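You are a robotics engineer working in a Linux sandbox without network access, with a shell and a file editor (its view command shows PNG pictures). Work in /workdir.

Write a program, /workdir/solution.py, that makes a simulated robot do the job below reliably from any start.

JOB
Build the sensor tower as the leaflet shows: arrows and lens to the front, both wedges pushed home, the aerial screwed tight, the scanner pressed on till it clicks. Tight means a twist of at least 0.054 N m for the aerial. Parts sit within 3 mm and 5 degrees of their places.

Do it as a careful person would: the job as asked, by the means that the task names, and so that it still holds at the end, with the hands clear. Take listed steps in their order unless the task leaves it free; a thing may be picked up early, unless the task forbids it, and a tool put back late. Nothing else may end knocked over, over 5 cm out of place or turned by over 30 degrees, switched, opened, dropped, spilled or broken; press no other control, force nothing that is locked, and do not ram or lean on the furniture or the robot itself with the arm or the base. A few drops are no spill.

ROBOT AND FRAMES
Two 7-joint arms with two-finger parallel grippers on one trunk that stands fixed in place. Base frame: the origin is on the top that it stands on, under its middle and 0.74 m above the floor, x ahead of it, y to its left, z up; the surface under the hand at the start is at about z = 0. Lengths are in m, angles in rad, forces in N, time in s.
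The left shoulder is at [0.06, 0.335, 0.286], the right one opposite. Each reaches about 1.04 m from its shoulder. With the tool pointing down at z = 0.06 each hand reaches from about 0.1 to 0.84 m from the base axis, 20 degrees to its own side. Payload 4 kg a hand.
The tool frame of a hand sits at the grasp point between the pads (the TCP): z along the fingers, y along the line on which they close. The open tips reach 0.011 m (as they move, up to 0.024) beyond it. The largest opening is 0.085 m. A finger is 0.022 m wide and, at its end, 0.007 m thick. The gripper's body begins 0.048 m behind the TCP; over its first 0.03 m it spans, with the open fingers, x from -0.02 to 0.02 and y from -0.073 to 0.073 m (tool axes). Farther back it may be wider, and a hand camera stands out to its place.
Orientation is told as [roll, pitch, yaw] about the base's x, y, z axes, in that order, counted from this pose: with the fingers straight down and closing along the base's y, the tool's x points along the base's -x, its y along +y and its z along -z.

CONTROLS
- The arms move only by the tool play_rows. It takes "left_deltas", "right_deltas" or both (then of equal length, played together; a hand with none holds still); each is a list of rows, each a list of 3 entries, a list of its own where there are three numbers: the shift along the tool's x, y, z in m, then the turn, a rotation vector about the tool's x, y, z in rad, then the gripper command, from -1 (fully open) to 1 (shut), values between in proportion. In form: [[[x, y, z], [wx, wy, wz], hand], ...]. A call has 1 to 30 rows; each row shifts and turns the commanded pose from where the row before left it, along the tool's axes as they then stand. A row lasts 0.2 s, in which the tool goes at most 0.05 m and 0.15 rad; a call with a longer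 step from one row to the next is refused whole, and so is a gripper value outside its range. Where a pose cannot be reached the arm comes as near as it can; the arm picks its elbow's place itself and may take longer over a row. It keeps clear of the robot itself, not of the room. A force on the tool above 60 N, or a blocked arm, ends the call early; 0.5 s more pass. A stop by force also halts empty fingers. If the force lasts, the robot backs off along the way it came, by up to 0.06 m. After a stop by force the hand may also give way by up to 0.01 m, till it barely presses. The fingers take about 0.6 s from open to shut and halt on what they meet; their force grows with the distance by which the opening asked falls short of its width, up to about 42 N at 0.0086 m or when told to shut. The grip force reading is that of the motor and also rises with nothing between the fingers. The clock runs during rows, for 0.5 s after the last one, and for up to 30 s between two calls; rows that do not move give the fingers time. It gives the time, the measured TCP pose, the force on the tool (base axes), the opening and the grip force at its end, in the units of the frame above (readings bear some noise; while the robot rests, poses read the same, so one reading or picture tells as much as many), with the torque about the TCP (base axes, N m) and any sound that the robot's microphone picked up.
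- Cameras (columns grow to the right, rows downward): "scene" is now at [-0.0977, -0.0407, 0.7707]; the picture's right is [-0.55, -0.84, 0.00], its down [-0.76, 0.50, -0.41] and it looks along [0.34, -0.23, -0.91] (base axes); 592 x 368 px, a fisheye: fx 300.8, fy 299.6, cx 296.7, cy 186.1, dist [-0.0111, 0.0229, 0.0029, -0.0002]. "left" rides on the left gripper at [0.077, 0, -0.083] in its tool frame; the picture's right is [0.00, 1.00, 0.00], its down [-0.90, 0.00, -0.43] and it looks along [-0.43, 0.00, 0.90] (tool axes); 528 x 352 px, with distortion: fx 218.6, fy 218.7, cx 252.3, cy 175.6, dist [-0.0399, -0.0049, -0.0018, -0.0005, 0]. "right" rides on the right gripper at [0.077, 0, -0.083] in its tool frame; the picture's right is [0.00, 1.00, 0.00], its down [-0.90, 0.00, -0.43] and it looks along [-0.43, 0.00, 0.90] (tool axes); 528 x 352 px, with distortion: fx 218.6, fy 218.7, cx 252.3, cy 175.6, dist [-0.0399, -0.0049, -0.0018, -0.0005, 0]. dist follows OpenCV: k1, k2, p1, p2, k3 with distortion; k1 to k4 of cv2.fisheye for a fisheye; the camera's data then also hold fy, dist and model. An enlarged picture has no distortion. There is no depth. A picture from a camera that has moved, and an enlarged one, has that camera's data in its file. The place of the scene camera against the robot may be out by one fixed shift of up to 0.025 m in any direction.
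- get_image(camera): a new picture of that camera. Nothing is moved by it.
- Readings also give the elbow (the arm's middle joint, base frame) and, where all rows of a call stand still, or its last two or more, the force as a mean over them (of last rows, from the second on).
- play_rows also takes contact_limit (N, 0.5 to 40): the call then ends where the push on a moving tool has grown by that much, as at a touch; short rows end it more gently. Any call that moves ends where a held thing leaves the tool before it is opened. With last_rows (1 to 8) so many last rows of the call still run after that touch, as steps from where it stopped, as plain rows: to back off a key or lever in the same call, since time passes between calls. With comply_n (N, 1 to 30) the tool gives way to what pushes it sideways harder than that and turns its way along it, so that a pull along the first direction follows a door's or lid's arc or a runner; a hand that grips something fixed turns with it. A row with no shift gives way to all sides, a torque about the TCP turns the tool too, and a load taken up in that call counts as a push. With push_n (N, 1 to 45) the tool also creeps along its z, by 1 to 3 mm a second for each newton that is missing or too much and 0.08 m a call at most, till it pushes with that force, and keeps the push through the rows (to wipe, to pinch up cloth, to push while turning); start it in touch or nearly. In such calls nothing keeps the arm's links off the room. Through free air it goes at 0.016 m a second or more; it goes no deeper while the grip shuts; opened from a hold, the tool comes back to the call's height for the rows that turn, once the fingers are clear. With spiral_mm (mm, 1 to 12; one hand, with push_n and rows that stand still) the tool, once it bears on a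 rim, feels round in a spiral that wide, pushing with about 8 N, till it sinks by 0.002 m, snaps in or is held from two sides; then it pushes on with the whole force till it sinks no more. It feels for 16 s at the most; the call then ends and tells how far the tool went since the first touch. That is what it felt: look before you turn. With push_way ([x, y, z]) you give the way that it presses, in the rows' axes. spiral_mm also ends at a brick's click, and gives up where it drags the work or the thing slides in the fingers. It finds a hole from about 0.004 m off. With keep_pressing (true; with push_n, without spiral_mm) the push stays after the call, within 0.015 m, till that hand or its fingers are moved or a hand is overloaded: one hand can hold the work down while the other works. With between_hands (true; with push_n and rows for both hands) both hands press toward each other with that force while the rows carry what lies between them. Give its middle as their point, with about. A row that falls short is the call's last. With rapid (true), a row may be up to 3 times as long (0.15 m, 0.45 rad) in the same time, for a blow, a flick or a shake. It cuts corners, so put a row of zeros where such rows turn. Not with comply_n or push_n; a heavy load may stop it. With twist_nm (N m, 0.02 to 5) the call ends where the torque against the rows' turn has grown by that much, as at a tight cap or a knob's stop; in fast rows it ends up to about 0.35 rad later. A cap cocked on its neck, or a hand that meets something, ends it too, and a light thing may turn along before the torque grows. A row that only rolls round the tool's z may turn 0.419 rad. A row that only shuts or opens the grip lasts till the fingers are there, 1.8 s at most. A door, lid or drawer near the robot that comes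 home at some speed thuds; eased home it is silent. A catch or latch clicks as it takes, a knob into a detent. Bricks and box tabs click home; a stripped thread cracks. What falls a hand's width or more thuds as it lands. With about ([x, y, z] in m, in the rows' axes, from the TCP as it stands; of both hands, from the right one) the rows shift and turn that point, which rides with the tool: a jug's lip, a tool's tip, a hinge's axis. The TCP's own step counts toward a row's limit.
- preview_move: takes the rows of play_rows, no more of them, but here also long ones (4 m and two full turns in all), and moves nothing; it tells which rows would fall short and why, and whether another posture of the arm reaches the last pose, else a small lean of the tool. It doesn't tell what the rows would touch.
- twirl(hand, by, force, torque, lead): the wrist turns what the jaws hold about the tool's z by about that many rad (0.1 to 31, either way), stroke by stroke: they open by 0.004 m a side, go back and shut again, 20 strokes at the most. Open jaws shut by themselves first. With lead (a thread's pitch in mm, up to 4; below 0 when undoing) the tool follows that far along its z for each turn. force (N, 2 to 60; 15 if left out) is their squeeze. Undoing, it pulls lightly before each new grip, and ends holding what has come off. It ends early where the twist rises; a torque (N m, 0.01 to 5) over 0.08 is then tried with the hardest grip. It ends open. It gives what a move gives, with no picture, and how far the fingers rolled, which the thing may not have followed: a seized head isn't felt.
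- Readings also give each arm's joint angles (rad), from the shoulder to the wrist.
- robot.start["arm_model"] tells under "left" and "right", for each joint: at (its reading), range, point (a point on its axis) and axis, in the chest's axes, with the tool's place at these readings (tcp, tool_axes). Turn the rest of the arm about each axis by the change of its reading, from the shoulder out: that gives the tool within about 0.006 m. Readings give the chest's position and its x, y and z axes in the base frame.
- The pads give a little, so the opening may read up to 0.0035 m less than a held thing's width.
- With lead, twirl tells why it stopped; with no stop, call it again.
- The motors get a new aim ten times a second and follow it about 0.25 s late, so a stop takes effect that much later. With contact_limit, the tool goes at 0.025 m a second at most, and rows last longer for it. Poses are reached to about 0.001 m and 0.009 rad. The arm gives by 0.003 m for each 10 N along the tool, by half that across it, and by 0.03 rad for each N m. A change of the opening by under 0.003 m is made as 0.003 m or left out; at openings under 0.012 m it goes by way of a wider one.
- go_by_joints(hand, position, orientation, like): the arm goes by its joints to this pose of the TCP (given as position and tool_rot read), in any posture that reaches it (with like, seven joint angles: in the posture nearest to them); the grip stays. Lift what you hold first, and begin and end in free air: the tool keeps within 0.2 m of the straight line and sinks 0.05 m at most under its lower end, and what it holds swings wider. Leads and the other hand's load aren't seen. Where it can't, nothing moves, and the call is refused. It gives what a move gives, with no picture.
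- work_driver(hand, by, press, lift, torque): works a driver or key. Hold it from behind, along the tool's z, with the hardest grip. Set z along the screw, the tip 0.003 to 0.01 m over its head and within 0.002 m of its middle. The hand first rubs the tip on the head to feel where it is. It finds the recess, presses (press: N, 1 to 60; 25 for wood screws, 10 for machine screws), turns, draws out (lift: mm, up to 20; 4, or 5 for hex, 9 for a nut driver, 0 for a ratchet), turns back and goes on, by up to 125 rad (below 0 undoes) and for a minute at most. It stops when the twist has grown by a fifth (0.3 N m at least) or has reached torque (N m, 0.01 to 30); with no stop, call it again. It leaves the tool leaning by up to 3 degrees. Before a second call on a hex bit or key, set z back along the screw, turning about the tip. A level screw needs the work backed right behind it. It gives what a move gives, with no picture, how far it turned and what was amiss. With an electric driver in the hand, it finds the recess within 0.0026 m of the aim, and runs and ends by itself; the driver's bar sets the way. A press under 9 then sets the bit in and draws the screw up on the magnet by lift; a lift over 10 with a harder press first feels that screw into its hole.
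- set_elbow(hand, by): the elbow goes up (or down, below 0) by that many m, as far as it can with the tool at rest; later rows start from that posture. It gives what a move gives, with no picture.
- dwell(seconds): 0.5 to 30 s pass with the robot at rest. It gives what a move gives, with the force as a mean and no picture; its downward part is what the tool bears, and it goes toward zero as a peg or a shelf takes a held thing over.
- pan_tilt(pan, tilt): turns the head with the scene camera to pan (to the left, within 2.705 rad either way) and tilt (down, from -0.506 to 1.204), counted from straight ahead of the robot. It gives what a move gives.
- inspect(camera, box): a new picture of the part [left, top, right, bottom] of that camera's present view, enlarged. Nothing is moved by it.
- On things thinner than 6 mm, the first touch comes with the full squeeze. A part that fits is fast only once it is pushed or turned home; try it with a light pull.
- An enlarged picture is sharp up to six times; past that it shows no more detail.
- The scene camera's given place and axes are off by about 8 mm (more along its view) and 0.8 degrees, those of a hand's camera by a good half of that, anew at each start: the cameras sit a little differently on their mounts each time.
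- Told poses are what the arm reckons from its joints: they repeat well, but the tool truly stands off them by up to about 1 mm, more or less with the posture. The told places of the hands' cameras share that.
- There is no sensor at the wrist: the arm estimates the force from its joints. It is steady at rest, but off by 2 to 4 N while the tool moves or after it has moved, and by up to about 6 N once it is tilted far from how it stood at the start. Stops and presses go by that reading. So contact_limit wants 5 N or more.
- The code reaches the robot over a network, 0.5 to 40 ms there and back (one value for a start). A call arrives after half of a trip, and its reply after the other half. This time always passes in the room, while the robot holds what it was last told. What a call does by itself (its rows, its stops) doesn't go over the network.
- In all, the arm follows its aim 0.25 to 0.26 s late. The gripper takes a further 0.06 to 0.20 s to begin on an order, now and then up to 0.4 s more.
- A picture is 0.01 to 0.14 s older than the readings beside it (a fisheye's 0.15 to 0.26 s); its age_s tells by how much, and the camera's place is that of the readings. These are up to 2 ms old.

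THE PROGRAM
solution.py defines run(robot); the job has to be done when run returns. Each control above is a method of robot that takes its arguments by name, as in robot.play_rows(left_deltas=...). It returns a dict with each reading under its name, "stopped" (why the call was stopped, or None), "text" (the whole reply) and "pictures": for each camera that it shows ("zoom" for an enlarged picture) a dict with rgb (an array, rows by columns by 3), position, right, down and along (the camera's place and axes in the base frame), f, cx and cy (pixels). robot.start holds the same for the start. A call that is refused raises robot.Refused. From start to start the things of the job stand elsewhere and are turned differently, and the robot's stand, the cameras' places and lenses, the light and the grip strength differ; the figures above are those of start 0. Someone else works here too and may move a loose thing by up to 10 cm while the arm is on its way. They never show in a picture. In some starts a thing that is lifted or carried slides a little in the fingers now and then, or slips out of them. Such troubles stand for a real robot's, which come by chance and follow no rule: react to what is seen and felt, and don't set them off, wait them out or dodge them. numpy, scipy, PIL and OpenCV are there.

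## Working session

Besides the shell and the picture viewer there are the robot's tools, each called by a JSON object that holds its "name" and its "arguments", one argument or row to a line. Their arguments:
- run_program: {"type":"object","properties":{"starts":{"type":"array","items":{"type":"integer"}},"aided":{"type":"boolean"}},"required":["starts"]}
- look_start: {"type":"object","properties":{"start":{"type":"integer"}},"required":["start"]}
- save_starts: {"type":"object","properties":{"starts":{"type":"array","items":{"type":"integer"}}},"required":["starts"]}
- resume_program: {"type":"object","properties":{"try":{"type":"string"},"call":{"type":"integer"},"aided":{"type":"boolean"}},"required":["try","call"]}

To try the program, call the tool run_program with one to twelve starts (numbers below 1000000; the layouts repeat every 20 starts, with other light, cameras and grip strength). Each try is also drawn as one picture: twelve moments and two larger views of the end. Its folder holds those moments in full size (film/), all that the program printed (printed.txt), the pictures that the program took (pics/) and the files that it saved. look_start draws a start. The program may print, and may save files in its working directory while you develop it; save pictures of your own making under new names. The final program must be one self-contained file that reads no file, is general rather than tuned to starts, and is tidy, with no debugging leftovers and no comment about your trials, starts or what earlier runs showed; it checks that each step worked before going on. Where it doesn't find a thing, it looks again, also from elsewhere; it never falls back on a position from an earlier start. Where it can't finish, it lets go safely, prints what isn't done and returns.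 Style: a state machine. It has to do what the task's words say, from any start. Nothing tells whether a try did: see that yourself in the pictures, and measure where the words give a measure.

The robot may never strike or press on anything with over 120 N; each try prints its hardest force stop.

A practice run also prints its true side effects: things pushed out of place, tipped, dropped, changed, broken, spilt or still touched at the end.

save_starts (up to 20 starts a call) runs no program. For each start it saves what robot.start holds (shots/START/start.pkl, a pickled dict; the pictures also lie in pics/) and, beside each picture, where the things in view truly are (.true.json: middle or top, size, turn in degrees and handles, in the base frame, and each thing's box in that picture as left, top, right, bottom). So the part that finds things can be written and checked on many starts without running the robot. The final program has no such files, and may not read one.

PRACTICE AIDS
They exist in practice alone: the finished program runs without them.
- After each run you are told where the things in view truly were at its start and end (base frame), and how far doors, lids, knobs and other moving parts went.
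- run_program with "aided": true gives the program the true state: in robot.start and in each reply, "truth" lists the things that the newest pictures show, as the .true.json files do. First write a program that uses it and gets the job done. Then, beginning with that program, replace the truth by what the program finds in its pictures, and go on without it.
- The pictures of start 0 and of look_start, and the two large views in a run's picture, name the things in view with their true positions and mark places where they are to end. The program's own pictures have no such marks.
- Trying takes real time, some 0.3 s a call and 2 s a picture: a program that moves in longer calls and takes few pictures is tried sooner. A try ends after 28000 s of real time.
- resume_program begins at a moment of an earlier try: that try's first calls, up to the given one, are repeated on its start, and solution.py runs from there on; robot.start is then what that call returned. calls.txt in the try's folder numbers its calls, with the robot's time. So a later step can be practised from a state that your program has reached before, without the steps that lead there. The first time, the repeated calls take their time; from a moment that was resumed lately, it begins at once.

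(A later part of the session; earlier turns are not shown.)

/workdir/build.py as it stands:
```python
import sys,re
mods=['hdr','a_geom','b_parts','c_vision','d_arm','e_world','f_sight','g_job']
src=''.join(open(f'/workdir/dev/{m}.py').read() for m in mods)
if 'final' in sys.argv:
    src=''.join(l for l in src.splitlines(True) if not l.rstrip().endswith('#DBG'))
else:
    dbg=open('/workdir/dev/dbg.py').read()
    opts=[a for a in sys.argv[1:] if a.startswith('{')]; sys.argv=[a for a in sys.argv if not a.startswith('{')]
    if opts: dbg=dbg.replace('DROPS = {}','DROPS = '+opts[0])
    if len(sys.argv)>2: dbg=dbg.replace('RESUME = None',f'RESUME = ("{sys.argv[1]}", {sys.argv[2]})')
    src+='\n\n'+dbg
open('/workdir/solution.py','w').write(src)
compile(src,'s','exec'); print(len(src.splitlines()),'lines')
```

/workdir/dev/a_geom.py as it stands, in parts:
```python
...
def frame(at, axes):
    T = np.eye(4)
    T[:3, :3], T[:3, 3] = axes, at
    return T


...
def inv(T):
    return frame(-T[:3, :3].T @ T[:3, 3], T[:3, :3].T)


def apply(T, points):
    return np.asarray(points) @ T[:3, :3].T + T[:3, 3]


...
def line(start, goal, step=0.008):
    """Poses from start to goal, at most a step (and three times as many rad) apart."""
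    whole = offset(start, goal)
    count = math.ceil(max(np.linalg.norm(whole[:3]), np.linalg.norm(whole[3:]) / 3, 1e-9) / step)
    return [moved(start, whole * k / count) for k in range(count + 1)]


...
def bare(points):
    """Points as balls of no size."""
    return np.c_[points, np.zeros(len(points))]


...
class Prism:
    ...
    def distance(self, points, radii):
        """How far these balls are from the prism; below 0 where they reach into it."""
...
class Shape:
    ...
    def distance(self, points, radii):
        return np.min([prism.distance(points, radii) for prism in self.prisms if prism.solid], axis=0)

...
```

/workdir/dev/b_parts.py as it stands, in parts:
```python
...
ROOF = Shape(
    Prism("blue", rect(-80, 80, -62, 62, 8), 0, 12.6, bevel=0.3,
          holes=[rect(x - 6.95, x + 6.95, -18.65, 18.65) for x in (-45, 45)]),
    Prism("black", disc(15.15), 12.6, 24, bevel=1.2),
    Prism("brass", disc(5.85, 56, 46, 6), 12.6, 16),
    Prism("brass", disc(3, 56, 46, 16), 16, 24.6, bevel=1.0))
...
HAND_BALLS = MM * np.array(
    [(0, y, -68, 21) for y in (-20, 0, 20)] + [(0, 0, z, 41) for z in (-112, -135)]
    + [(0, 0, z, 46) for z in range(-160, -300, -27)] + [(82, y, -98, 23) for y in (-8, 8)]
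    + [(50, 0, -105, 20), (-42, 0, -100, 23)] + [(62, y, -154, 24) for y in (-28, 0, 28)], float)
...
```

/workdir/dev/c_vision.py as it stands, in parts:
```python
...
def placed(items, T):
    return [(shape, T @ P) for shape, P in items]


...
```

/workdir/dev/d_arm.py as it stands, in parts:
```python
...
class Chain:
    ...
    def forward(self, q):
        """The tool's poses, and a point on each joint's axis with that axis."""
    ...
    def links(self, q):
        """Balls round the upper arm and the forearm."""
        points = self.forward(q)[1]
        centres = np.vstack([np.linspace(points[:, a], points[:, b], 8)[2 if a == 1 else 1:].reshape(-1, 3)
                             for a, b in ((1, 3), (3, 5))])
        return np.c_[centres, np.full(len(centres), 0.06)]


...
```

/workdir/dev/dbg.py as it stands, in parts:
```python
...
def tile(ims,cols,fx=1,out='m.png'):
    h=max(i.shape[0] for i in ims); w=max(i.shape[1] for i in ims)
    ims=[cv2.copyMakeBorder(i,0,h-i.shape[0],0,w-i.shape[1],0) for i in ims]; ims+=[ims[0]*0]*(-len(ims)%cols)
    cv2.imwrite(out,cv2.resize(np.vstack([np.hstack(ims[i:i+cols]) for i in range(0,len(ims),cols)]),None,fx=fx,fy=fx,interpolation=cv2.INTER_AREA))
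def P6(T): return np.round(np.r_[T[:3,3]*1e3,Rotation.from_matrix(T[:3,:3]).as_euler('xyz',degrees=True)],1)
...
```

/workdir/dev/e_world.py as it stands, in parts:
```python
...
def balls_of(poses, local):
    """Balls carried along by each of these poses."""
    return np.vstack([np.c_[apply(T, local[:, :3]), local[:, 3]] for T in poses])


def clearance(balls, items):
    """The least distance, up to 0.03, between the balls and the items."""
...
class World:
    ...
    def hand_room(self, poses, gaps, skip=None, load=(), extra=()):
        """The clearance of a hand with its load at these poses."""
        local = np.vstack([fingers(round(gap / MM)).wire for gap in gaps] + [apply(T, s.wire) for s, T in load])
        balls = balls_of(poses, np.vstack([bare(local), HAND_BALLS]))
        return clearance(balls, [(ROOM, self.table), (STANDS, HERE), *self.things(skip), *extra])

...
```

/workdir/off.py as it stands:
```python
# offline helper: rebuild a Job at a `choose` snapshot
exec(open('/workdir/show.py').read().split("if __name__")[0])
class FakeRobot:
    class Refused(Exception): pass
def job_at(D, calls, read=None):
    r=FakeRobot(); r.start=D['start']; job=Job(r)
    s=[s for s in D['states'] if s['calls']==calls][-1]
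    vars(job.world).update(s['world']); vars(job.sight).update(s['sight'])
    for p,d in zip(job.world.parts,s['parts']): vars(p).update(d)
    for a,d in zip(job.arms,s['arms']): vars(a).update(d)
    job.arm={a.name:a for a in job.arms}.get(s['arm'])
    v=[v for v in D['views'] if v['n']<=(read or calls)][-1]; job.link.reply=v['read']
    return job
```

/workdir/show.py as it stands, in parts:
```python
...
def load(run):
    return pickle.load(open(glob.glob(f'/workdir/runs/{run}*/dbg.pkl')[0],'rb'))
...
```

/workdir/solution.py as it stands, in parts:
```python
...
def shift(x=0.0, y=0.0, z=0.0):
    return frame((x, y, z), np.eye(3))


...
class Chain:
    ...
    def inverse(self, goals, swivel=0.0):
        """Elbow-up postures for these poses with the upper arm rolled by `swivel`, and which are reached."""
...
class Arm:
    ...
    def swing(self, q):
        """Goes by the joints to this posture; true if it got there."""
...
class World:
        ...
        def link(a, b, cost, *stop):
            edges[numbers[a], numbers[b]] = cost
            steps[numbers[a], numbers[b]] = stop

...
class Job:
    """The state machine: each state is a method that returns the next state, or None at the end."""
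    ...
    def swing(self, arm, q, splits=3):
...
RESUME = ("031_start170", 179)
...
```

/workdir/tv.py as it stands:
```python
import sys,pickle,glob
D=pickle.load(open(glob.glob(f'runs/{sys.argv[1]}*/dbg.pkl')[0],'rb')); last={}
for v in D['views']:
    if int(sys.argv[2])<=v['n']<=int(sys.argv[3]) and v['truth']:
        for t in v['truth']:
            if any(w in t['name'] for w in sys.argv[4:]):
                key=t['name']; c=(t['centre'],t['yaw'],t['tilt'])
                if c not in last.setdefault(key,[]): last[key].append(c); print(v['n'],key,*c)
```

```bash
cd /workdir && grep -E "^ +(base|#[0-9]+ t=[0-9.]+ (go|play))" runs/032_start170/notes.txt | sed -E 's/ +/ /g; s/F=.*//' | paste - - | cut -c1-170 | sed -n 8,40p
```

```text
 #189 t=430.2 go_by_joints left p=[132.4 108.1 108. ] 	 base [([0.325, 0.078, 0.011], 88.0)] [ 1.32 0.56 -0.04 2.04 0.1 1.08 0.07] [ 0.01 -0.45 0. 1.65 0.01 0.65 -0. ]
 #190 t=433.9 go_by_joints left p=[ 365.8 -142.5 225.1] 	 base [([0.325, 0.078, 0.011], 88.0)] [ 1.28 0.58 -0.02 1.5 0.68 1.06 -0.96] [ 0.01 -0.45 0. 1.65 0.01 0.65 -0. ]
 #191 t=437.7 go_by_joints left p=[ 527. -265.5 552.9] 	 base [([0.325, 0.078, 0.011], 88.0)] [ 1.24 0.61 0. 0.96 1.27 1.03 -2. ] [ 0.01 -0.45 0. 1.65 0.01 0.65 -0. ]
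 #192 t=439.9 go_by_joints left p=[ 534.1 -290. 102.3] 	 base [([0.325, 0.078, 0.011], 88.0)] [ 1.26 1.21 0.03 0.96 1.24 1.02 -2. ] [ 0.01 -0.45 0. 1.65 0.01 0.65 -0. ]
 #194 t=445.3 play_rows left 21 {'contact_limit': 7} p=[ 535.2 -290.2 47.8] 	 base [([0.325, 0.078, 0.011], 88.0)] [ 1.27 1.31 0.06 0.93 1.26 0.99 -2.07] [ 0.01 -0.45 0. 
 #195 t=446.4 play_rows left 1 p=[ 535.2 -290.2 47.8] 	 base [([0.325, 0.078, 0.011], 88.0)] [ 1.26 1.3 0.05 0.93 1.25 0.99 -2.06] [ 0.01 -0.45 0. 1.65 0.01 0.65 -0. ]
 #196 t=449.7 play_rows left 14 {'contact_limit': 12} p=[ 473.2 -289.9 82.5] 	 base [([0.325, 0.078, 0.011], 88.0)] [ 1.36 1.2 0.05 1.05 1.23 1.05 -2.11] [ 0.01 -0.45 0. 
 #197 t=472.5 play_rows left 1 p=[ 474.5 -289.9 82.7] 	 base [([0.325, 0.078, 0.011], 88.0)] [ 1.36 1.2 0.05 1.05 1.23 1.05 -2.11] [ 0.01 -0.45 0. 1.65 0.01 0.65 -0. ]
 #198 t=474.2 go_by_joints left p=[ 480.5 -317.8 261.1] 	 base [([0.325, 0.078, 0.011], 88.0)] [ 1.36 0.95 0.07 1.05 1.21 1.04 -2.1 ] [ 0.01 -0.45 0. 1.65 0.01 0.65 -0. ]
 #199 t=485.6 go_by_joints left p=[ 549.9 -211.7 172.3] 	 base [([0.325, 0.078, 0.011], 88.0)] [ 0.55 0.87 -0.06 1.26 -0.92 0.76 1.61] [ 0.01 -0.45 0. 1.65 0.01 0.65 -0. 
 #201 t=486.4 play_rows left 1 p=[ 549.1 -213.2 171.8] 	 base [([0.325, 0.078, 0.011], 88.0)] [ 0.55 0.87 -0.06 1.26 -0.92 0.76 1.61] [ 0.01 -0.45 0. 1.65 0.01 0.65 -0. ]
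 #202 t=490.9 play_rows left 20 {'contact_limit': 7} p=[ 549.2 -262.2 122.8] 	 base [([0.325, 0.078, 0.011], 88.0)] [ 0.62 1. -0.06 1.16 -0.95 0.7 1.59] [ 0.01 -0.45 0. 1
 #204 t=491.6 play_rows left 1 p=[ 549.2 -261.9 123.5] 	 base [([0.325, 0.078, 0.011], 88.0)] [ 0.62 1. -0.06 1.16 -0.95 0.7 1.59] [ 0.01 -0.45 0. 1.65 0.01 0.65 -0. ]
 #205 t=492.6 play_rows left 1 p=[ 549.2 -261.9 123.5] 	 base [([0.325, 0.078, 0.011], 88.0)] [ 0.62 1. -0.06 1.16 -0.95 0.7 1.59] [ 0.01 -0.45 0. 1.65 0.01 0.65 -0. ]
 #206 t=495.9 play_rows left 14 {'contact_limit': 15} p=[ 549.3 -261.8 178.7] 	 base [([0.325, 0.078, 0.011], 88.0)] [ 0.64 0.92 -0.02 1.12 -0.89 0.79 1.47] [ 0.01 -0.45 
 #207 t=497.0 go_by_joints left p=[ 549.3 -261.6 208.9] 	 base [([0.325, 0.078, 0.011], 88.0)] [ 0.65 0.89 0. 1.09 -0.86 0.84 1.41] [ 0.01 -0.45 0. 1.65 0.01 0.65 -0. ]
 #208 t=504.3 go_by_joints left p=[ 219.5 -109.8 118.4] 	 base [([0.325, 0.102, 0.011], 84.0)] [ 0.86 0.93 -0. 1.33 -0.56 1.48 -0.62] [ 0.01 -0.45 0. 1.65 0.01 0.65 -0. ]
 #210 t=507.2 play_rows left 22 {'contact_limit': 7} p=[ 219.5 -110.2 77.1] 	 base [([0.325, 0.102, 0.011], 84.0)] [ 0.85 1. -0.01 1.34 -0.57 1.41 -0.58] [ 0.01 -0.45 0. 
```

```bash
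cd /workdir && cat > t50.py <<'EOF'
exec(open('off.py').read())
D=load('031_start170'); job=job_at(D,196); w=job.world; arm=job.arms[0]
tower=placed(w.tower(),w.base)
a=np.array([0.65,0.89,0,1.09,-0.86,0.84,1.41]); b=np.array([0.86,0.93,0,1.33,-0.56,1.48,-0.62])
def cl(balls):
    d=np.min([s.distance(apply(inv(T),balls[:,:3]),balls[:,3]) for s,T in tower],axis=0); k=d.argmin(); return round(d[k]*1e3),k
for q in np.linspace(a,b,15):
    T,pts,_=arm.chain.forward(q[None]); T=T[0]
    print(P6(T)[:3],np.round(pts[0,5]*1e3),'links',cl(arm.chain.links(q[None])),'hand',cl(balls_of([T],HAND_BALLS)))
EOF
python t50.py; python show.py 031_start170 209:- 200:- c2 x0.7; sed -n '207,209p' runs/031_start170/calls.txt
```

```text
[ 546.8 -261.1  205.6] [549. -43. 426.] links (248, np.int64(0)) hand (252, np.int64(14))
[ 519.8 -258.7  191.9] [542. -50. 419.] links (247, np.int64(0)) hand (233, np.int64(14))
[ 493.  -254.7  179.1] [535. -56. 412.] links (246, np.int64(0)) hand (215, np.int64(14))
[ 466.4 -249.1  167.4] [527. -61. 406.] links (246, np.int64(0)) hand (200, np.int64(14))
[ 440.2 -242.   156.8] [520. -67. 399.] links (245, np.int64(0)) hand (187, np.int64(14))
[ 414.4 -233.5  147.3] [512. -72. 393.] links (245, np.int64(0)) hand (176, np.int64(14))
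[ 389.2 -223.6  139. ] [504. -77. 386.] links (244, np.int64(0)) hand (169, np.int64(14))
[ 364.7 -212.4  131.9] [496. -82. 380.] links (240, np.int64(12)) hand (164, np.int64(14))
[ 340.9 -200.   126.1] [488. -87. 374.] links (233, np.int64(12)) hand (161, np.int64(14))
[ 318.  -186.6  121.6] [480. -91. 367.] links (227, np.int64(12)) hand (157, np.int64(3))
[ 296.1 -172.2  118.3] [472. -96. 361.] links (221, np.int64(12)) hand (148, np.int64(3))
[ 275.1 -157.   116.3] [ 463. -100.  355.] links (215, np.int64(12)) hand (137, np.int64(0))
[ 255.3 -141.1  115.6] [ 455. -103.  349.] links (209, np.int64(12)) hand (126, np.int64(0))
[ 236.6 -124.7  116.2] [ 446. -107.  343.] links (204, np.int64(12)) hand (113, np.int64(15))
[ 219.2 -107.7  118. ] [ 437. -110.  337.] links (199, np.int64(12)) hand (99, np.int64(15))
207 502.3 s go_by_joints
208 509.6 s go_by_joints
209 509.6 s inspect
```

View /workdir/runs/031_start170/film/07_510s.png

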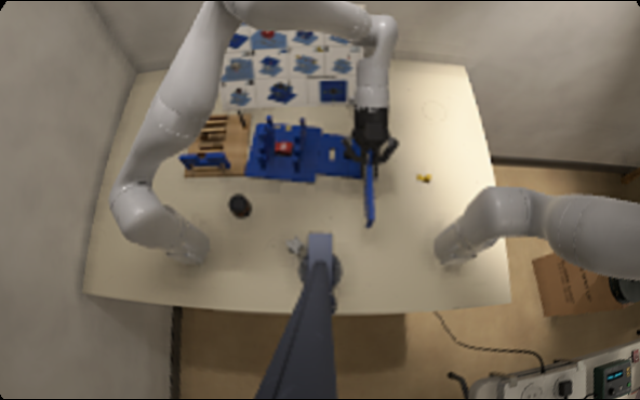

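```bash
cd /workdir && cat > t50.py <<'EOF'
exec(open('off.py').read())
D=load('031_start170'); job=job_at(D,196); w=job.world; arm=job.arms[0]
H=[h for h in D['held'] if h['n']==209][0]; hold=H['hold']; print(P6(hold))
part=w.parts[3]; part.T=None
print([(p.name,p.T is not None and P6(p.T)[:3]) for p in w.parts])
a=np.array([0.65,0.89,0,1.09,-0.86,0.84,1.41]); b=np.array([0.86,0.93,0,1.33,-0.56,1.48,-0.62])
for q in np.linspace(a,b,15):
    T,pts,_=arm.chain.forward(q[None]); T=T[0]; P=apply(T@hold,part.shape.wire); k=P[:,2].argmin()
    print(P6(T)[:3],np.round(P[k]*1e3),round(1e3*w.hand_room([T],[0.0126],part,[(part.shape,hold)])))
EOF
python t50.py; python tv.py 031_start170 1 260 roof camera
```

```text
[  4.    0.   85.9 180.  -45.2 180. ]
[('gyro module', False), ('left wall', False), ('right wall', False), ('rear panel', False), ('front panel', array([279.8, 310.5,  12. ])), ('camera', array([63.9, 62.1, -0. ])), ('roof', array([ 337.5, -124.1,    0. ])), ('left wedge', array([ 250.5, -275.5,   -0. ])), ('right wedge', array([ 438. , -167.2,   -0. ])), ('aerial', array([405.4, 219.3,  12. ])), ('scanner', array([163.8, 206. ,  -0. ]))]
[ 546.8 -261.1  205.6] [ 552. -324.   83.] 30
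[ 519.8 -258.7  191.9] [ 511. -317.   67.] 30
[ 493.  -254.7  179.1] [ 471. -307.   54.] 30
[ 466.4 -249.1  167.4] [ 431. -296.   43.] 30
[ 440.2 -242.   156.8] [ 392. -282.   34.] 30
[ 414.4 -233.5  147.3] [ 354. -268.   28.] 29
[ 389.2 -223.6  139. ] [ 318. -252.   24.] 25
[ 364.7 -212.4  131.9] [ 284. -234.   23.] 24
[ 340.9 -200.   126.1] [ 251. -216.   23.] 24
[ 318.  -186.6  121.6] [ 221. -198.   25.] 26
[ 296.1 -172.2  118.3] [ 192. -178.   28.] 29
[ 275.1 -157.   116.3] [ 165. -159.   33.] 30
[ 255.3 -141.1  115.6] [ 141. -139.   39.] 30
[ 236.6 -124.7  116.2] [ 118. -120.   46.] 30
[ 219.2 -107.7  118. ] [  97. -100.   54.] 30
4 camera [0.122, 0.06, 0.015] -141.0 0
4 roof plate [0.336, -0.124, 0.012] -94.0 0
159 camera [0.063, 0.062, 0.015] -135.0 0
209 roof plate [0.312, -0.074, 0.012] -96.0 0
```

```bash
cd /workdir && ls runs/032_start170/film runs/030_start159/film; cat >> t50.py <<'EOF'
print('unsynchronised')
for t in np.linspace(0,2.03,15):
    q=a+np.clip(b-a,-t,t); T=arm.chain.forward(q[None])[0][0]; P=apply(T@hold,part.shape.wire); k=P[:,2].argmin()
    print(P6(T)[:3],np.round(P[k]*1e3),round(1e3*w.hand_room([T],[0.0126],part,[(part.shape,hold)])))
print('straight')
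A,B=arm.chain.forward(np.array([a,b]))[0]; L=line(A,B,0.03)
for T in L:
    P=apply(T@hold,part.shape.wire); k=P[:,2].argmin()
    print(P6(T)[:3],np.round(P[k]*1e3),round(1e3*w.hand_room([T],[0.0126],part,[(part.shape,hold)])))
EOF
python t50.py | sed -n '18,70p'
```

```text
runs/030_start159/film:
00_0s.png
01_35s.png
02_79s.png
03_121s.png
04_154s.png
05_222s.png
06_296s.png
07_422s.png
08_523s.png
09_728s.png
10_1012s.png
11_1078s.png

runs/032_start170/film:
00_0s.png
01_51s.png
02_102s.png
03_163s.png
04_249s.png
05_343s.png
06_425s.png
07_445s.png
08_486s.png
09_492s.png
10_497s.png
11_507s.png
unsynchronised
[ 546.8 -261.1  205.6] [ 552. -324.   83.] 30
[ 380.  -239.6  104.3] [ 344. -265.  -26.] -25
[ 291.7 -172.7   71.6] [ 237. -160.  -54.] -53
[ 259.6 -144.9   86.5] [ 187. -119.  -28.] -27
[ 230.1 -118.8  107.8] [143. -81.   8.] 9
[ 219.1 -107.8  118. ] [124. -65.  28.] 29
[ 219.1 -107.8  118. ] [119. -66.  33.] 30
[ 219.1 -107.8  118. ] [115. -68.  37.] 30
[ 219.2 -107.8  118. ] [112. -71.  40.] 30
[ 219.2 -107.8  118. ] [108. -74.  44.] 30
[ 219.2 -107.8  118. ] [105. -79.  47.] 30
[ 219.2 -107.8  118. ] [102. -83.  49.] 30
[ 219.2 -107.8  118. ] [100. -88.  52.] 30
[ 219.2 -107.7  118. ] [ 99. -94.  53.] 30
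[ 219.2 -107.7  118. ] [  97. -100.   54.] 30
straight
[ 546.8 -261.1  205.6] [ 552. -324.   83.] 30
[ 533.1 -254.7  202. ] [ 535. -311.   76.] 30
[ 519.5 -248.3  198.3] [ 518. -298.   70.] 30
[ 505.8 -241.9  194.7] [ 500. -286.   64.] 30
[ 492.2 -235.5  191. ] [ 482. -273.   59.] 30
[ 478.5 -229.1  187.4] [ 463. -261.   54.] 30
[ 464.9 -222.7  183.7] [ 445. -248.   50.] 30
[ 451.2 -216.3  180.1] [ 425. -236.   46.] 30
[ 437.6 -209.9  176.4] [ 406. -225.   43.] 30
[ 423.9 -203.6  172.8] [ 386. -213.   41.] 28
[ 410.3 -197.2  169.1] [ 367. -202.   39.] 24
[ 396.6 -190.8  165.5] [ 347. -192.   37.] 24
[ 383.  -184.4  161.8] [ 327. -181.   36.] 23
[ 369.3 -178.   158.2] [ 307. -172.   36.] 23
[ 355.7 -171.6  154.5] [ 287. -162.   36.] 23
[ 342.  -165.2  150.9] [ 267. -154.   36.] 24
[ 328.4 -158.8  147.2] [ 247. -146.   37.] 30
[ 314.7 -152.4  143.6] [ 227. -138.   38.] 30
[ 301.1 -146.1  139.9] [ 208. -131.   40.] 30
[ 287.4 -139.7  136.3] [ 189. -124.   42.] 30
[ 273.8 -133.3  132.6] [ 170. -118.   44.] 30
[ 260.1 -126.9  129. ] [ 151. -113.   46.] 30
[ 246.5 -120.5  125.3] [ 133. -108.   49.] 30
[ 232.8 -114.1  121.7] [ 115. -104.   51.] 30
[ 219.2 -107.7  118. ] [  97. -100.   54.] 30
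```

```bash
cd /workdir && python build.py 031_start170 196 && cat >> solution.py <<'EOF'
def run(robot):
    first = pickle.load(open(f'/workdir/runs/{RESUME[0]}/dbg.pkl', 'rb'))['start']
    for k in ('arm_model', 'pictures'): robot.start[k] = first[k]
    job = Job(robot); arm = job.arms[0]; arm.grip = 1
    a = arm.q; b = np.array([0.86,0.93,0,1.33,-0.56,1.48,-0.62])
    for q in np.linspace(a, b, 9):
        if q is not a: arm.swing(q)
        t = robot.get_image(camera='scene')['truth']
        print(job.link.reply['t'], P6(arm.T)[:3], [(x['name'][:6], x['centre'], x['tilt']) for x in t if any(w in x['name'] for w in ('base', 'roof', 'rear'))])
EOF
```

```text
2358 lines
```

{"name": "resume_program", "arguments": {
  "try": "031_start170",
  "call": 207,
  "aided": true
}}

```text
start 170: the program ran to its end; ended at 515 s after 18 calls; force stops 0; side effects: tw rear is still touched; picture: runs/033_start170/film.png
truly, at the start (base frame, m): tower base middle [0.328, 0.079, 0.011], turned 88.0 degrees; gyro module middle [0.186, 0.031, 0.011], turned -74.0 degrees; tabbed side wall middle [0.38, 0.312, 0.07], turned -90.0 degrees; tabbed side wall middle [0.43, 0.312, 0.07], turned -90.0 degrees; notched front panel middle [0.28, 0.311, 0.047], turned -90.0 degrees; windowed rear panel middle [0.33, 0.311, 0.047], turned -90.0 degrees; camera middle [0.122, 0.06, 0.015], turned -141.0 degrees; roof plate middle [0.336, -0.124, 0.012], turned -94.0 degrees; wedge middle [0.249, -0.275, 0.013], turned -108.0 degrees; wedge middle [0.437, -0.167, 0.013], turned -70.0 degrees; laser scanner middle [0.164, 0.207, 0.024], turned -1.0 degrees; aerial middle [0.406, 0.22, 0.055], turned -90.0 degrees; panel holder middle [0.356, 0.297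, 0.017], turned -90.0 degrees; leaflet middle [0.58, 0.094, 0.133], turned -88.0 degrees
truly, at the end (base frame, m): tower base middle [0.325, 0.078, 0.011], turned 88.0 degrees; gyro module middle [0.326, 0.077, 0.028], turned 89.0 degrees; tabbed side wall middle [0.327, 0.123, 0.063], turned 178.0 degrees; tabbed side wall middle [0.324, 0.033, 0.063], turned 178.0 degrees; notched front panel middle [0.28, 0.311, 0.047], turned -90.0 degrees; windowed rear panel middle [0.163, -0.106, 0.089], turned -1.0 degrees; camera middle [0.063, 0.062, 0.015], turned -135.0 degrees; roof plate middle [0.336, -0.124, 0.012], turned -94.0 degrees; wedge middle [0.249, -0.275, 0.013], turned -108.0 degrees; laser scanner middle [0.164, 0.207, 0.024], turned -1.0 degrees; aerial middle [0.406, 0.22, 0.055], turned -90.0 degrees; leaflet middle [0.58, 0.094, 0.133], turned -88.0 degrees; panel holder middle [0.356, 0.297, 0.017], turned -90.0 degrees
503.3 [ 548.8 -262.2  207.7] [('tower ', [0.325, 0.078, 0.011], 0), ('window', [0.55, -0.29, 0.15], 90), ('roof p', [0.336, -0.124, 0.012], 0)]
504.7 [ 501.6 -256.9  183.2] [('tower ', [0.325, 0.078, 0.011], 0), ('window', [0.492, -0.281, 0.125], 85), ('roof p', [0.336, -0.124, 0.012], 0)]
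506.1 [ 454.8 -246.5  162.8] [('tower ', [0.325, 0.078, 0.011], 0), ('window', [0.434, -0.266, 0.105], 77), ('roof p', [0.336, -0.124, 0.012], 0)]
507.6 [ 408.8 -231.9  145.3] [('tower ', [0.325, 0.078, 0.011], 0), ('window', [0.379, -0.247, 0.091], 68), ('roof p', [0.336, -0.124, 0.012], 0)]
509.0 [ 365.9 -213.1  132.4] [('tower ', [0.325, 0.078, 0.011], 0), ('window', [0.327, -0.224, 0.082], 56), ('roof p', [0.336, -0.124, 0.012], 0)]
510.5 [ 324.7 -190.6  122.6] [('tower ', [0.325, 0.078, 0.011], 0), ('window', [0.279, -0.198, 0.078], 44), ('roof p', [0.336, -0.124, 0.012], 0)]
511.9 [ 286.3 -165.2  117.3] [('tower ', [0.325, 0.078, 0.011], 0), ('window', [0.236, -0.169, 0.078], 30), ('roof p', [0.336, -0.124, 0.012], 0)]
513.4 [ 250.2 -137.2  115.5] [('tower ', [0.325, 0.078, 0.011], 0), ('window', [0.196, -0.139, 0.082], 15), ('roof p', [0.336, -0.124, 0.012], 0)]
514.7 [ 219.5 -107.2  118.5] [('tower ', [0.325, 0.078, 0.011], 0), ('window', [0.163, -0.106, 0.089], 1), ('roof p', [0.336, -0.124, 0.012], 0)]
```

```bash
cd /workdir && python build.py 031_start170 196 && cat >> solution.py <<'EOF'
def run(robot):
    first = pickle.load(open(f'/workdir/runs/{RESUME[0]}/dbg.pkl', 'rb'))['start']
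    for k in ('arm_model', 'pictures'): robot.start[k] = first[k]
    job = Job(robot); arm = job.arms[0]; arm.grip = 1
    a0 = np.array([0.65,0.89,0,1.09,-0.86,0.84,1.41]); b0 = np.array([0.86,0.93,0,1.33,-0.56,1.48,-0.62])
    def up(q, z): return arm.chain.inverse([shift(z=z) @ arm.chain.forward(q[None])[0][0]], 0)[0][0]
    def look(*w):
        t = robot.get_image(camera='scene')['truth']
        r = [x['centre'] for x in t if 'roof' in x['name']]
        print(*w, job.link.reply['t'], P6(arm.T)[:3], r)
        return r and abs(r[0][0] - 0.336) + abs(r[0][1] + 0.124) > 0.002
    for z, n in ((0, 4), (0, 2), (0.06, 1), (0.04, 1), (0.025, 1), (0.012, 1), (0, 1)):
        a, b = up(a0, z), up(b0, z)
        arm.swing(a); t0 = job.link.reply['t']
        for q in np.linspace(a, b, n + 1)[1:]: arm.swing(q)
        if look(z, n, 'took %.1f' % (job.link.reply['t'] - t0)): print(job.link.reply['text'][:300]); return
        for q in np.linspace(up(b0, 0.06), up(a0, 0.06), 4): arm.swing(q)
EOF
```

```text
2358 lines
```

{"name": "resume_program", "arguments": {
  "try": "031_start170",
  "call": 207,
  "aided": true
}}

```text
start 170: the program ran to its end; ended at 612 s after 49 calls; force stops 0; side effects: tw rear is still touched; picture: runs/034_start170/film.png
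truly, at the start (base frame, m): tower base middle [0.328, 0.079, 0.011], turned 88.0 degrees; gyro module middle [0.186, 0.031, 0.011], turned -74.0 degrees; tabbed side wall middle [0.38, 0.312, 0.07], turned -90.0 degrees; tabbed side wall middle [0.43, 0.312, 0.07], turned -90.0 degrees; notched front panel middle [0.28, 0.311, 0.047], turned -90.0 degrees; windowed rear panel middle [0.33, 0.311, 0.047], turned -90.0 degrees; camera middle [0.122, 0.06, 0.015], turned -141.0 degrees; roof plate middle [0.336, -0.124, 0.012], turned -94.0 degrees; wedge middle [0.249, -0.275, 0.013], turned -108.0 degrees; wedge middle [0.437, -0.167, 0.013], turned -70.0 degrees; laser scanner middle [0.164, 0.207, 0.024], turned -1.0 degrees; aerial middle [0.406, 0.22, 0.055], turned -90.0 degrees; panel holder middle [0.356, 0.297, 0.017], turned -90.0 degrees; leaflet middle [0.58, 0.094, 0.133], turned -88.0 degrees
truly, at the end (base frame, m): tower base middle [0.326, 0.103, 0.011], turned 83.0 degrees; gyro module middle [0.326, 0.103, 0.028], turned 83.0 degrees; tabbed side wall middle [0.331, 0.148, 0.063], turned 173.0 degrees; tabbed side wall middle [0.32, 0.058, 0.063], turned 173.0 degrees; notched front panel middle [0.281, 0.312, 0.047], turned -90.0 degrees; windowed rear panel middle [0.162, -0.107, 0.089], turned -1.0 degrees; camera middle [0.063, 0.062, 0.015], turned -135.0 degrees; roof plate middle [0.3, -0.071, 0.012], turned -98.0 degrees; wedge middle [0.249, -0.275, 0.013], turned -108.0 degrees; laser scanner middle [0.164, 0.207, 0.024], turned -1.0 degrees; aerial middle [0.406, 0.221, 0.055], turned -90.0 degrees; leaflet middle [0.58, 0.094, 0.133], turned -88.0 degrees; panel holder middle [0.356, 0.297, 0.017], turned -90.0 degrees
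0 4 took 8.6 511.9 [ 219.3 -108.   117.9] [[0.336, -0.124, 0.012]]
0 2 took 7.2 529.0 [ 219.1 -108.1  117.9] [[0.336, -0.124, 0.012]]
0.06 1 took 7.0 545.5 [ 219.3 -107.4  178.3] [[0.336, -0.124, 0.012]]
0.04 1 took 7.2 562.0 [ 219.1 -108.   157.9] [[0.336, -0.124, 0.012]]
0.025 1 took 7.1 578.7 [ 219.7 -107.7  143.6] [[0.336, -0.124, 0.012]]
0.012 1 took 7.1 595.4 [ 219.5 -107.9  129.8] [[0.336, -0.124, 0.012]]
0 1 took 7.2 612.4 [ 219.  -107.7  118.3] [[0.3, -0.071, 0.012]]
t: 612.4
left_position: [0.219, -0.1077, 0.1183]
left_tool_rot: [0.002, -0.784, 3.126]
left_ft_force: [1.9, -1.6, -3.7]
left_moment: [0.07, 0.52, -0.03]
left_finger_gap: 0.0129
left_grip_force: 42.0
left_joint angles: [0.859, 0.929, -0.002, 1.33, -0.56, 1.48, -0.618]
left_elbow: [0.2841, 0.0781, 0.5
```

```bash
cd /workdir && sed -i '/^for q in np.linspace(a,b,15)/,$d' t50.py && cat >> t50.py <<'EOF'
s=np.linspace(0,1,41); roof=[(ROOF,w.parts[6].T)]
def rep(name,Ts):
    P=np.vstack([apply(T@hold,part.shape.wire) for T in Ts]); print(name,'roof %.0f table %.0f'%(1e3*clearance(bare(P),roof),1e3*P[:,2].min()))
for js in ([6],[4,5,6],[0,1,2,3]):
  for d in (-0.2,-0.1,-0.05,0.05,0.1,0.2):
    S=np.tile(s[:,None],(1,7)); S[:,js]+=d*4*(s*(1-s))[:,None]
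    rep((js,d),arm.chain.forward(a+S*(b-a))[0])
J=arm.chain.forward(a+s[:,None]*(b-a))[0]; A,B=J[0],J[-1]
R=Rotation.from_matrix(B[:3,:3]@A[:3,:3].T).as_rotvec()
C=[frame(A[:3,3]+t*(B-A)[:3,3],Rotation.from_rotvec(t*R).as_matrix()@A[:3,:3]) for t in s]
rep('cart',C); rep('cart pos, joint rot',[frame(c[:3,3],j[:3,:3]) for c,j in zip(C,J)]); rep('joint pos, cart rot',[frame(j[:3,3],c[:3,:3]) for c,j in zip(C,J)])
EOF
python t50.py | tail -21
```

```text
([6], -0.2) roof 9 table 13
([6], -0.1) roof 17 table 17
([6], -0.05) roof 21 table 20
([6], 0.05) roof 30 table 25
([6], 0.1) roof 30 table 27
([6], 0.2) roof 30 table 32
([4, 5, 6], -0.2) roof 20 table 9
([4, 5, 6], -0.1) roof 23 table 16
([4, 5, 6], -0.05) roof 25 table 19
([4, 5, 6], 0.05) roof 27 table 26
([4, 5, 6], 0.1) roof 27 table 29
([4, 5, 6], 0.2) roof 28 table 36
([0, 1, 2, 3], -0.2) roof 28 table 36
([0, 1, 2, 3], -0.1) roof 27 table 29
([0, 1, 2, 3], -0.05) roof 27 table 26
([0, 1, 2, 3], 0.05) roof 25 table 19
([0, 1, 2, 3], 0.1) roof 23 table 15
([0, 1, 2, 3], 0.2) roof 19 table 8
cart roof 23 table 36
cart pos, joint rot roof 30 table 52
joint pos, cart rot roof -4 table 6
```

```bash
cd /workdir && sed -i 's/for z, n in ((0, 4).*/for z, n in ((0, 3), (-0.008, 3), (-0.012, 5), (-0.012, 3), (-0.017, 5), (-0.017, 3), (-0.012, 2), (-0.017, 2)):/; s/: print(job.link.reply\[.text.\]\[:300\]); return/: return/' solution.py && tail -8 solution.py
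```

```text
        print(*w, job.link.reply['t'], P6(arm.T)[:3], r)
        return r and abs(r[0][0] - 0.336) + abs(r[0][1] + 0.124) > 0.002
    for z, n in ((0, 3), (-0.008, 3), (-0.012, 5), (-0.012, 3), (-0.017, 5), (-0.017, 3), (-0.012, 2), (-0.017, 2)):
        a, b = up(a0, z), up(b0, z)
        arm.swing(a); t0 = job.link.reply['t']
        for q in np.linspace(a, b, n + 1)[1:]: arm.swing(q)
        if look(z, n, 'took %.1f' % (job.link.reply['t'] - t0)): return
        for q in np.linspace(up(b0, 0.06), up(a0, 0.06), 4): arm.swing(q)
```

{"name": "resume_program", "arguments": {
  "try": "031_start170",
  "call": 207,
  "aided": true
}}

```text
start 170: the program ran to its end; ended at 647 s after 74 calls; force stops 0; side effects: tw rear is still touched; picture: runs/035_start170/film.png
truly, at the start (base frame, m): tower base middle [0.328, 0.079, 0.011], turned 88.0 degrees; gyro module middle [0.186, 0.031, 0.011], turned -74.0 degrees; tabbed side wall middle [0.38, 0.312, 0.07], turned -90.0 degrees; tabbed side wall middle [0.43, 0.312, 0.07], turned -90.0 degrees; notched front panel middle [0.28, 0.311, 0.047], turned -90.0 degrees; windowed rear panel middle [0.33, 0.311, 0.047], turned -90.0 degrees; camera middle [0.122, 0.06, 0.015], turned -141.0 degrees; roof plate middle [0.336, -0.124, 0.012], turned -94.0 degrees; wedge middle [0.249, -0.275, 0.013], turned -108.0 degrees; wedge middle [0.437, -0.167, 0.013], turned -70.0 degrees; laser scanner middle [0.164, 0.207, 0.024], turned -1.0 degrees; aerial middle [0.406, 0.22, 0.055], turned -90.0 degrees; panel holder middle [0.356, 0.297, 0.017], turned -90.0 degrees; leaflet middle [0.58, 0.094, 0.133], turned -88.0 degrees
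truly, at the end (base frame, m): tower base middle [0.325, 0.078, 0.011], turned 88.0 degrees; gyro module middle [0.326, 0.077, 0.028], turned 89.0 degrees; tabbed side wall middle [0.327, 0.123, 0.063], turned 178.0 degrees; tabbed side wall middle [0.324, 0.033, 0.063], turned 178.0 degrees; notched front panel middle [0.28, 0.311, 0.047], turned -90.0 degrees; windowed rear panel middle [0.548, -0.289, 0.207], turned -11.0 degrees; camera middle [0.063, 0.062, 0.015], turned -135.0 degrees; roof plate middle [0.336, -0.124, 0.012], turned -94.0 degrees; wedge middle [0.249, -0.275, 0.013], turned -108.0 degrees; wedge middle [0.437, -0.167, 0.013], turned -70.0 degrees; laser scanner middle [0.164, 0.207, 0.024], turned -1.0 degrees; aerial middle [0.406, 0.22, 0.055], turned -90.0 degrees; leaflet middle [0.58, 0.094, 0.133], turned -88.0 degrees
0 3 took 7.9 511.2 [ 219.5 -107.8  118. ] [[0.336, -0.124, 0.012]]
-0.008 3 took 8.0 529.1 [ 218.9 -107.5  109.7] [[0.336, -0.124, 0.012]]
-0.012 5 took 9.3 548.5 [ 218.6 -107.2  106.4] [[0.336, -0.124, 0.012]]
-0.012 3 took 8.0 566.5 [ 219.4 -107.7  105.6] [[0.336, -0.124, 0.012]]
-0.017 5 took 9.4 586.0 [ 219.4 -107.5  101.3] [[0.336, -0.124, 0.012]]
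-0.017 3 took 7.9 603.9 [ 219.  -107.6  100.8] [[0.336, -0.124, 0.012]]
-0.012 2 took 7.3 621.2 [ 219.7 -107.6  106.3] [[0.336, -0.124, 0.012]]
-0.017 2 took 7.2 638.5 [ 219.4 -107.7  101. ] [[0.336, -0.124, 0.012]]
```

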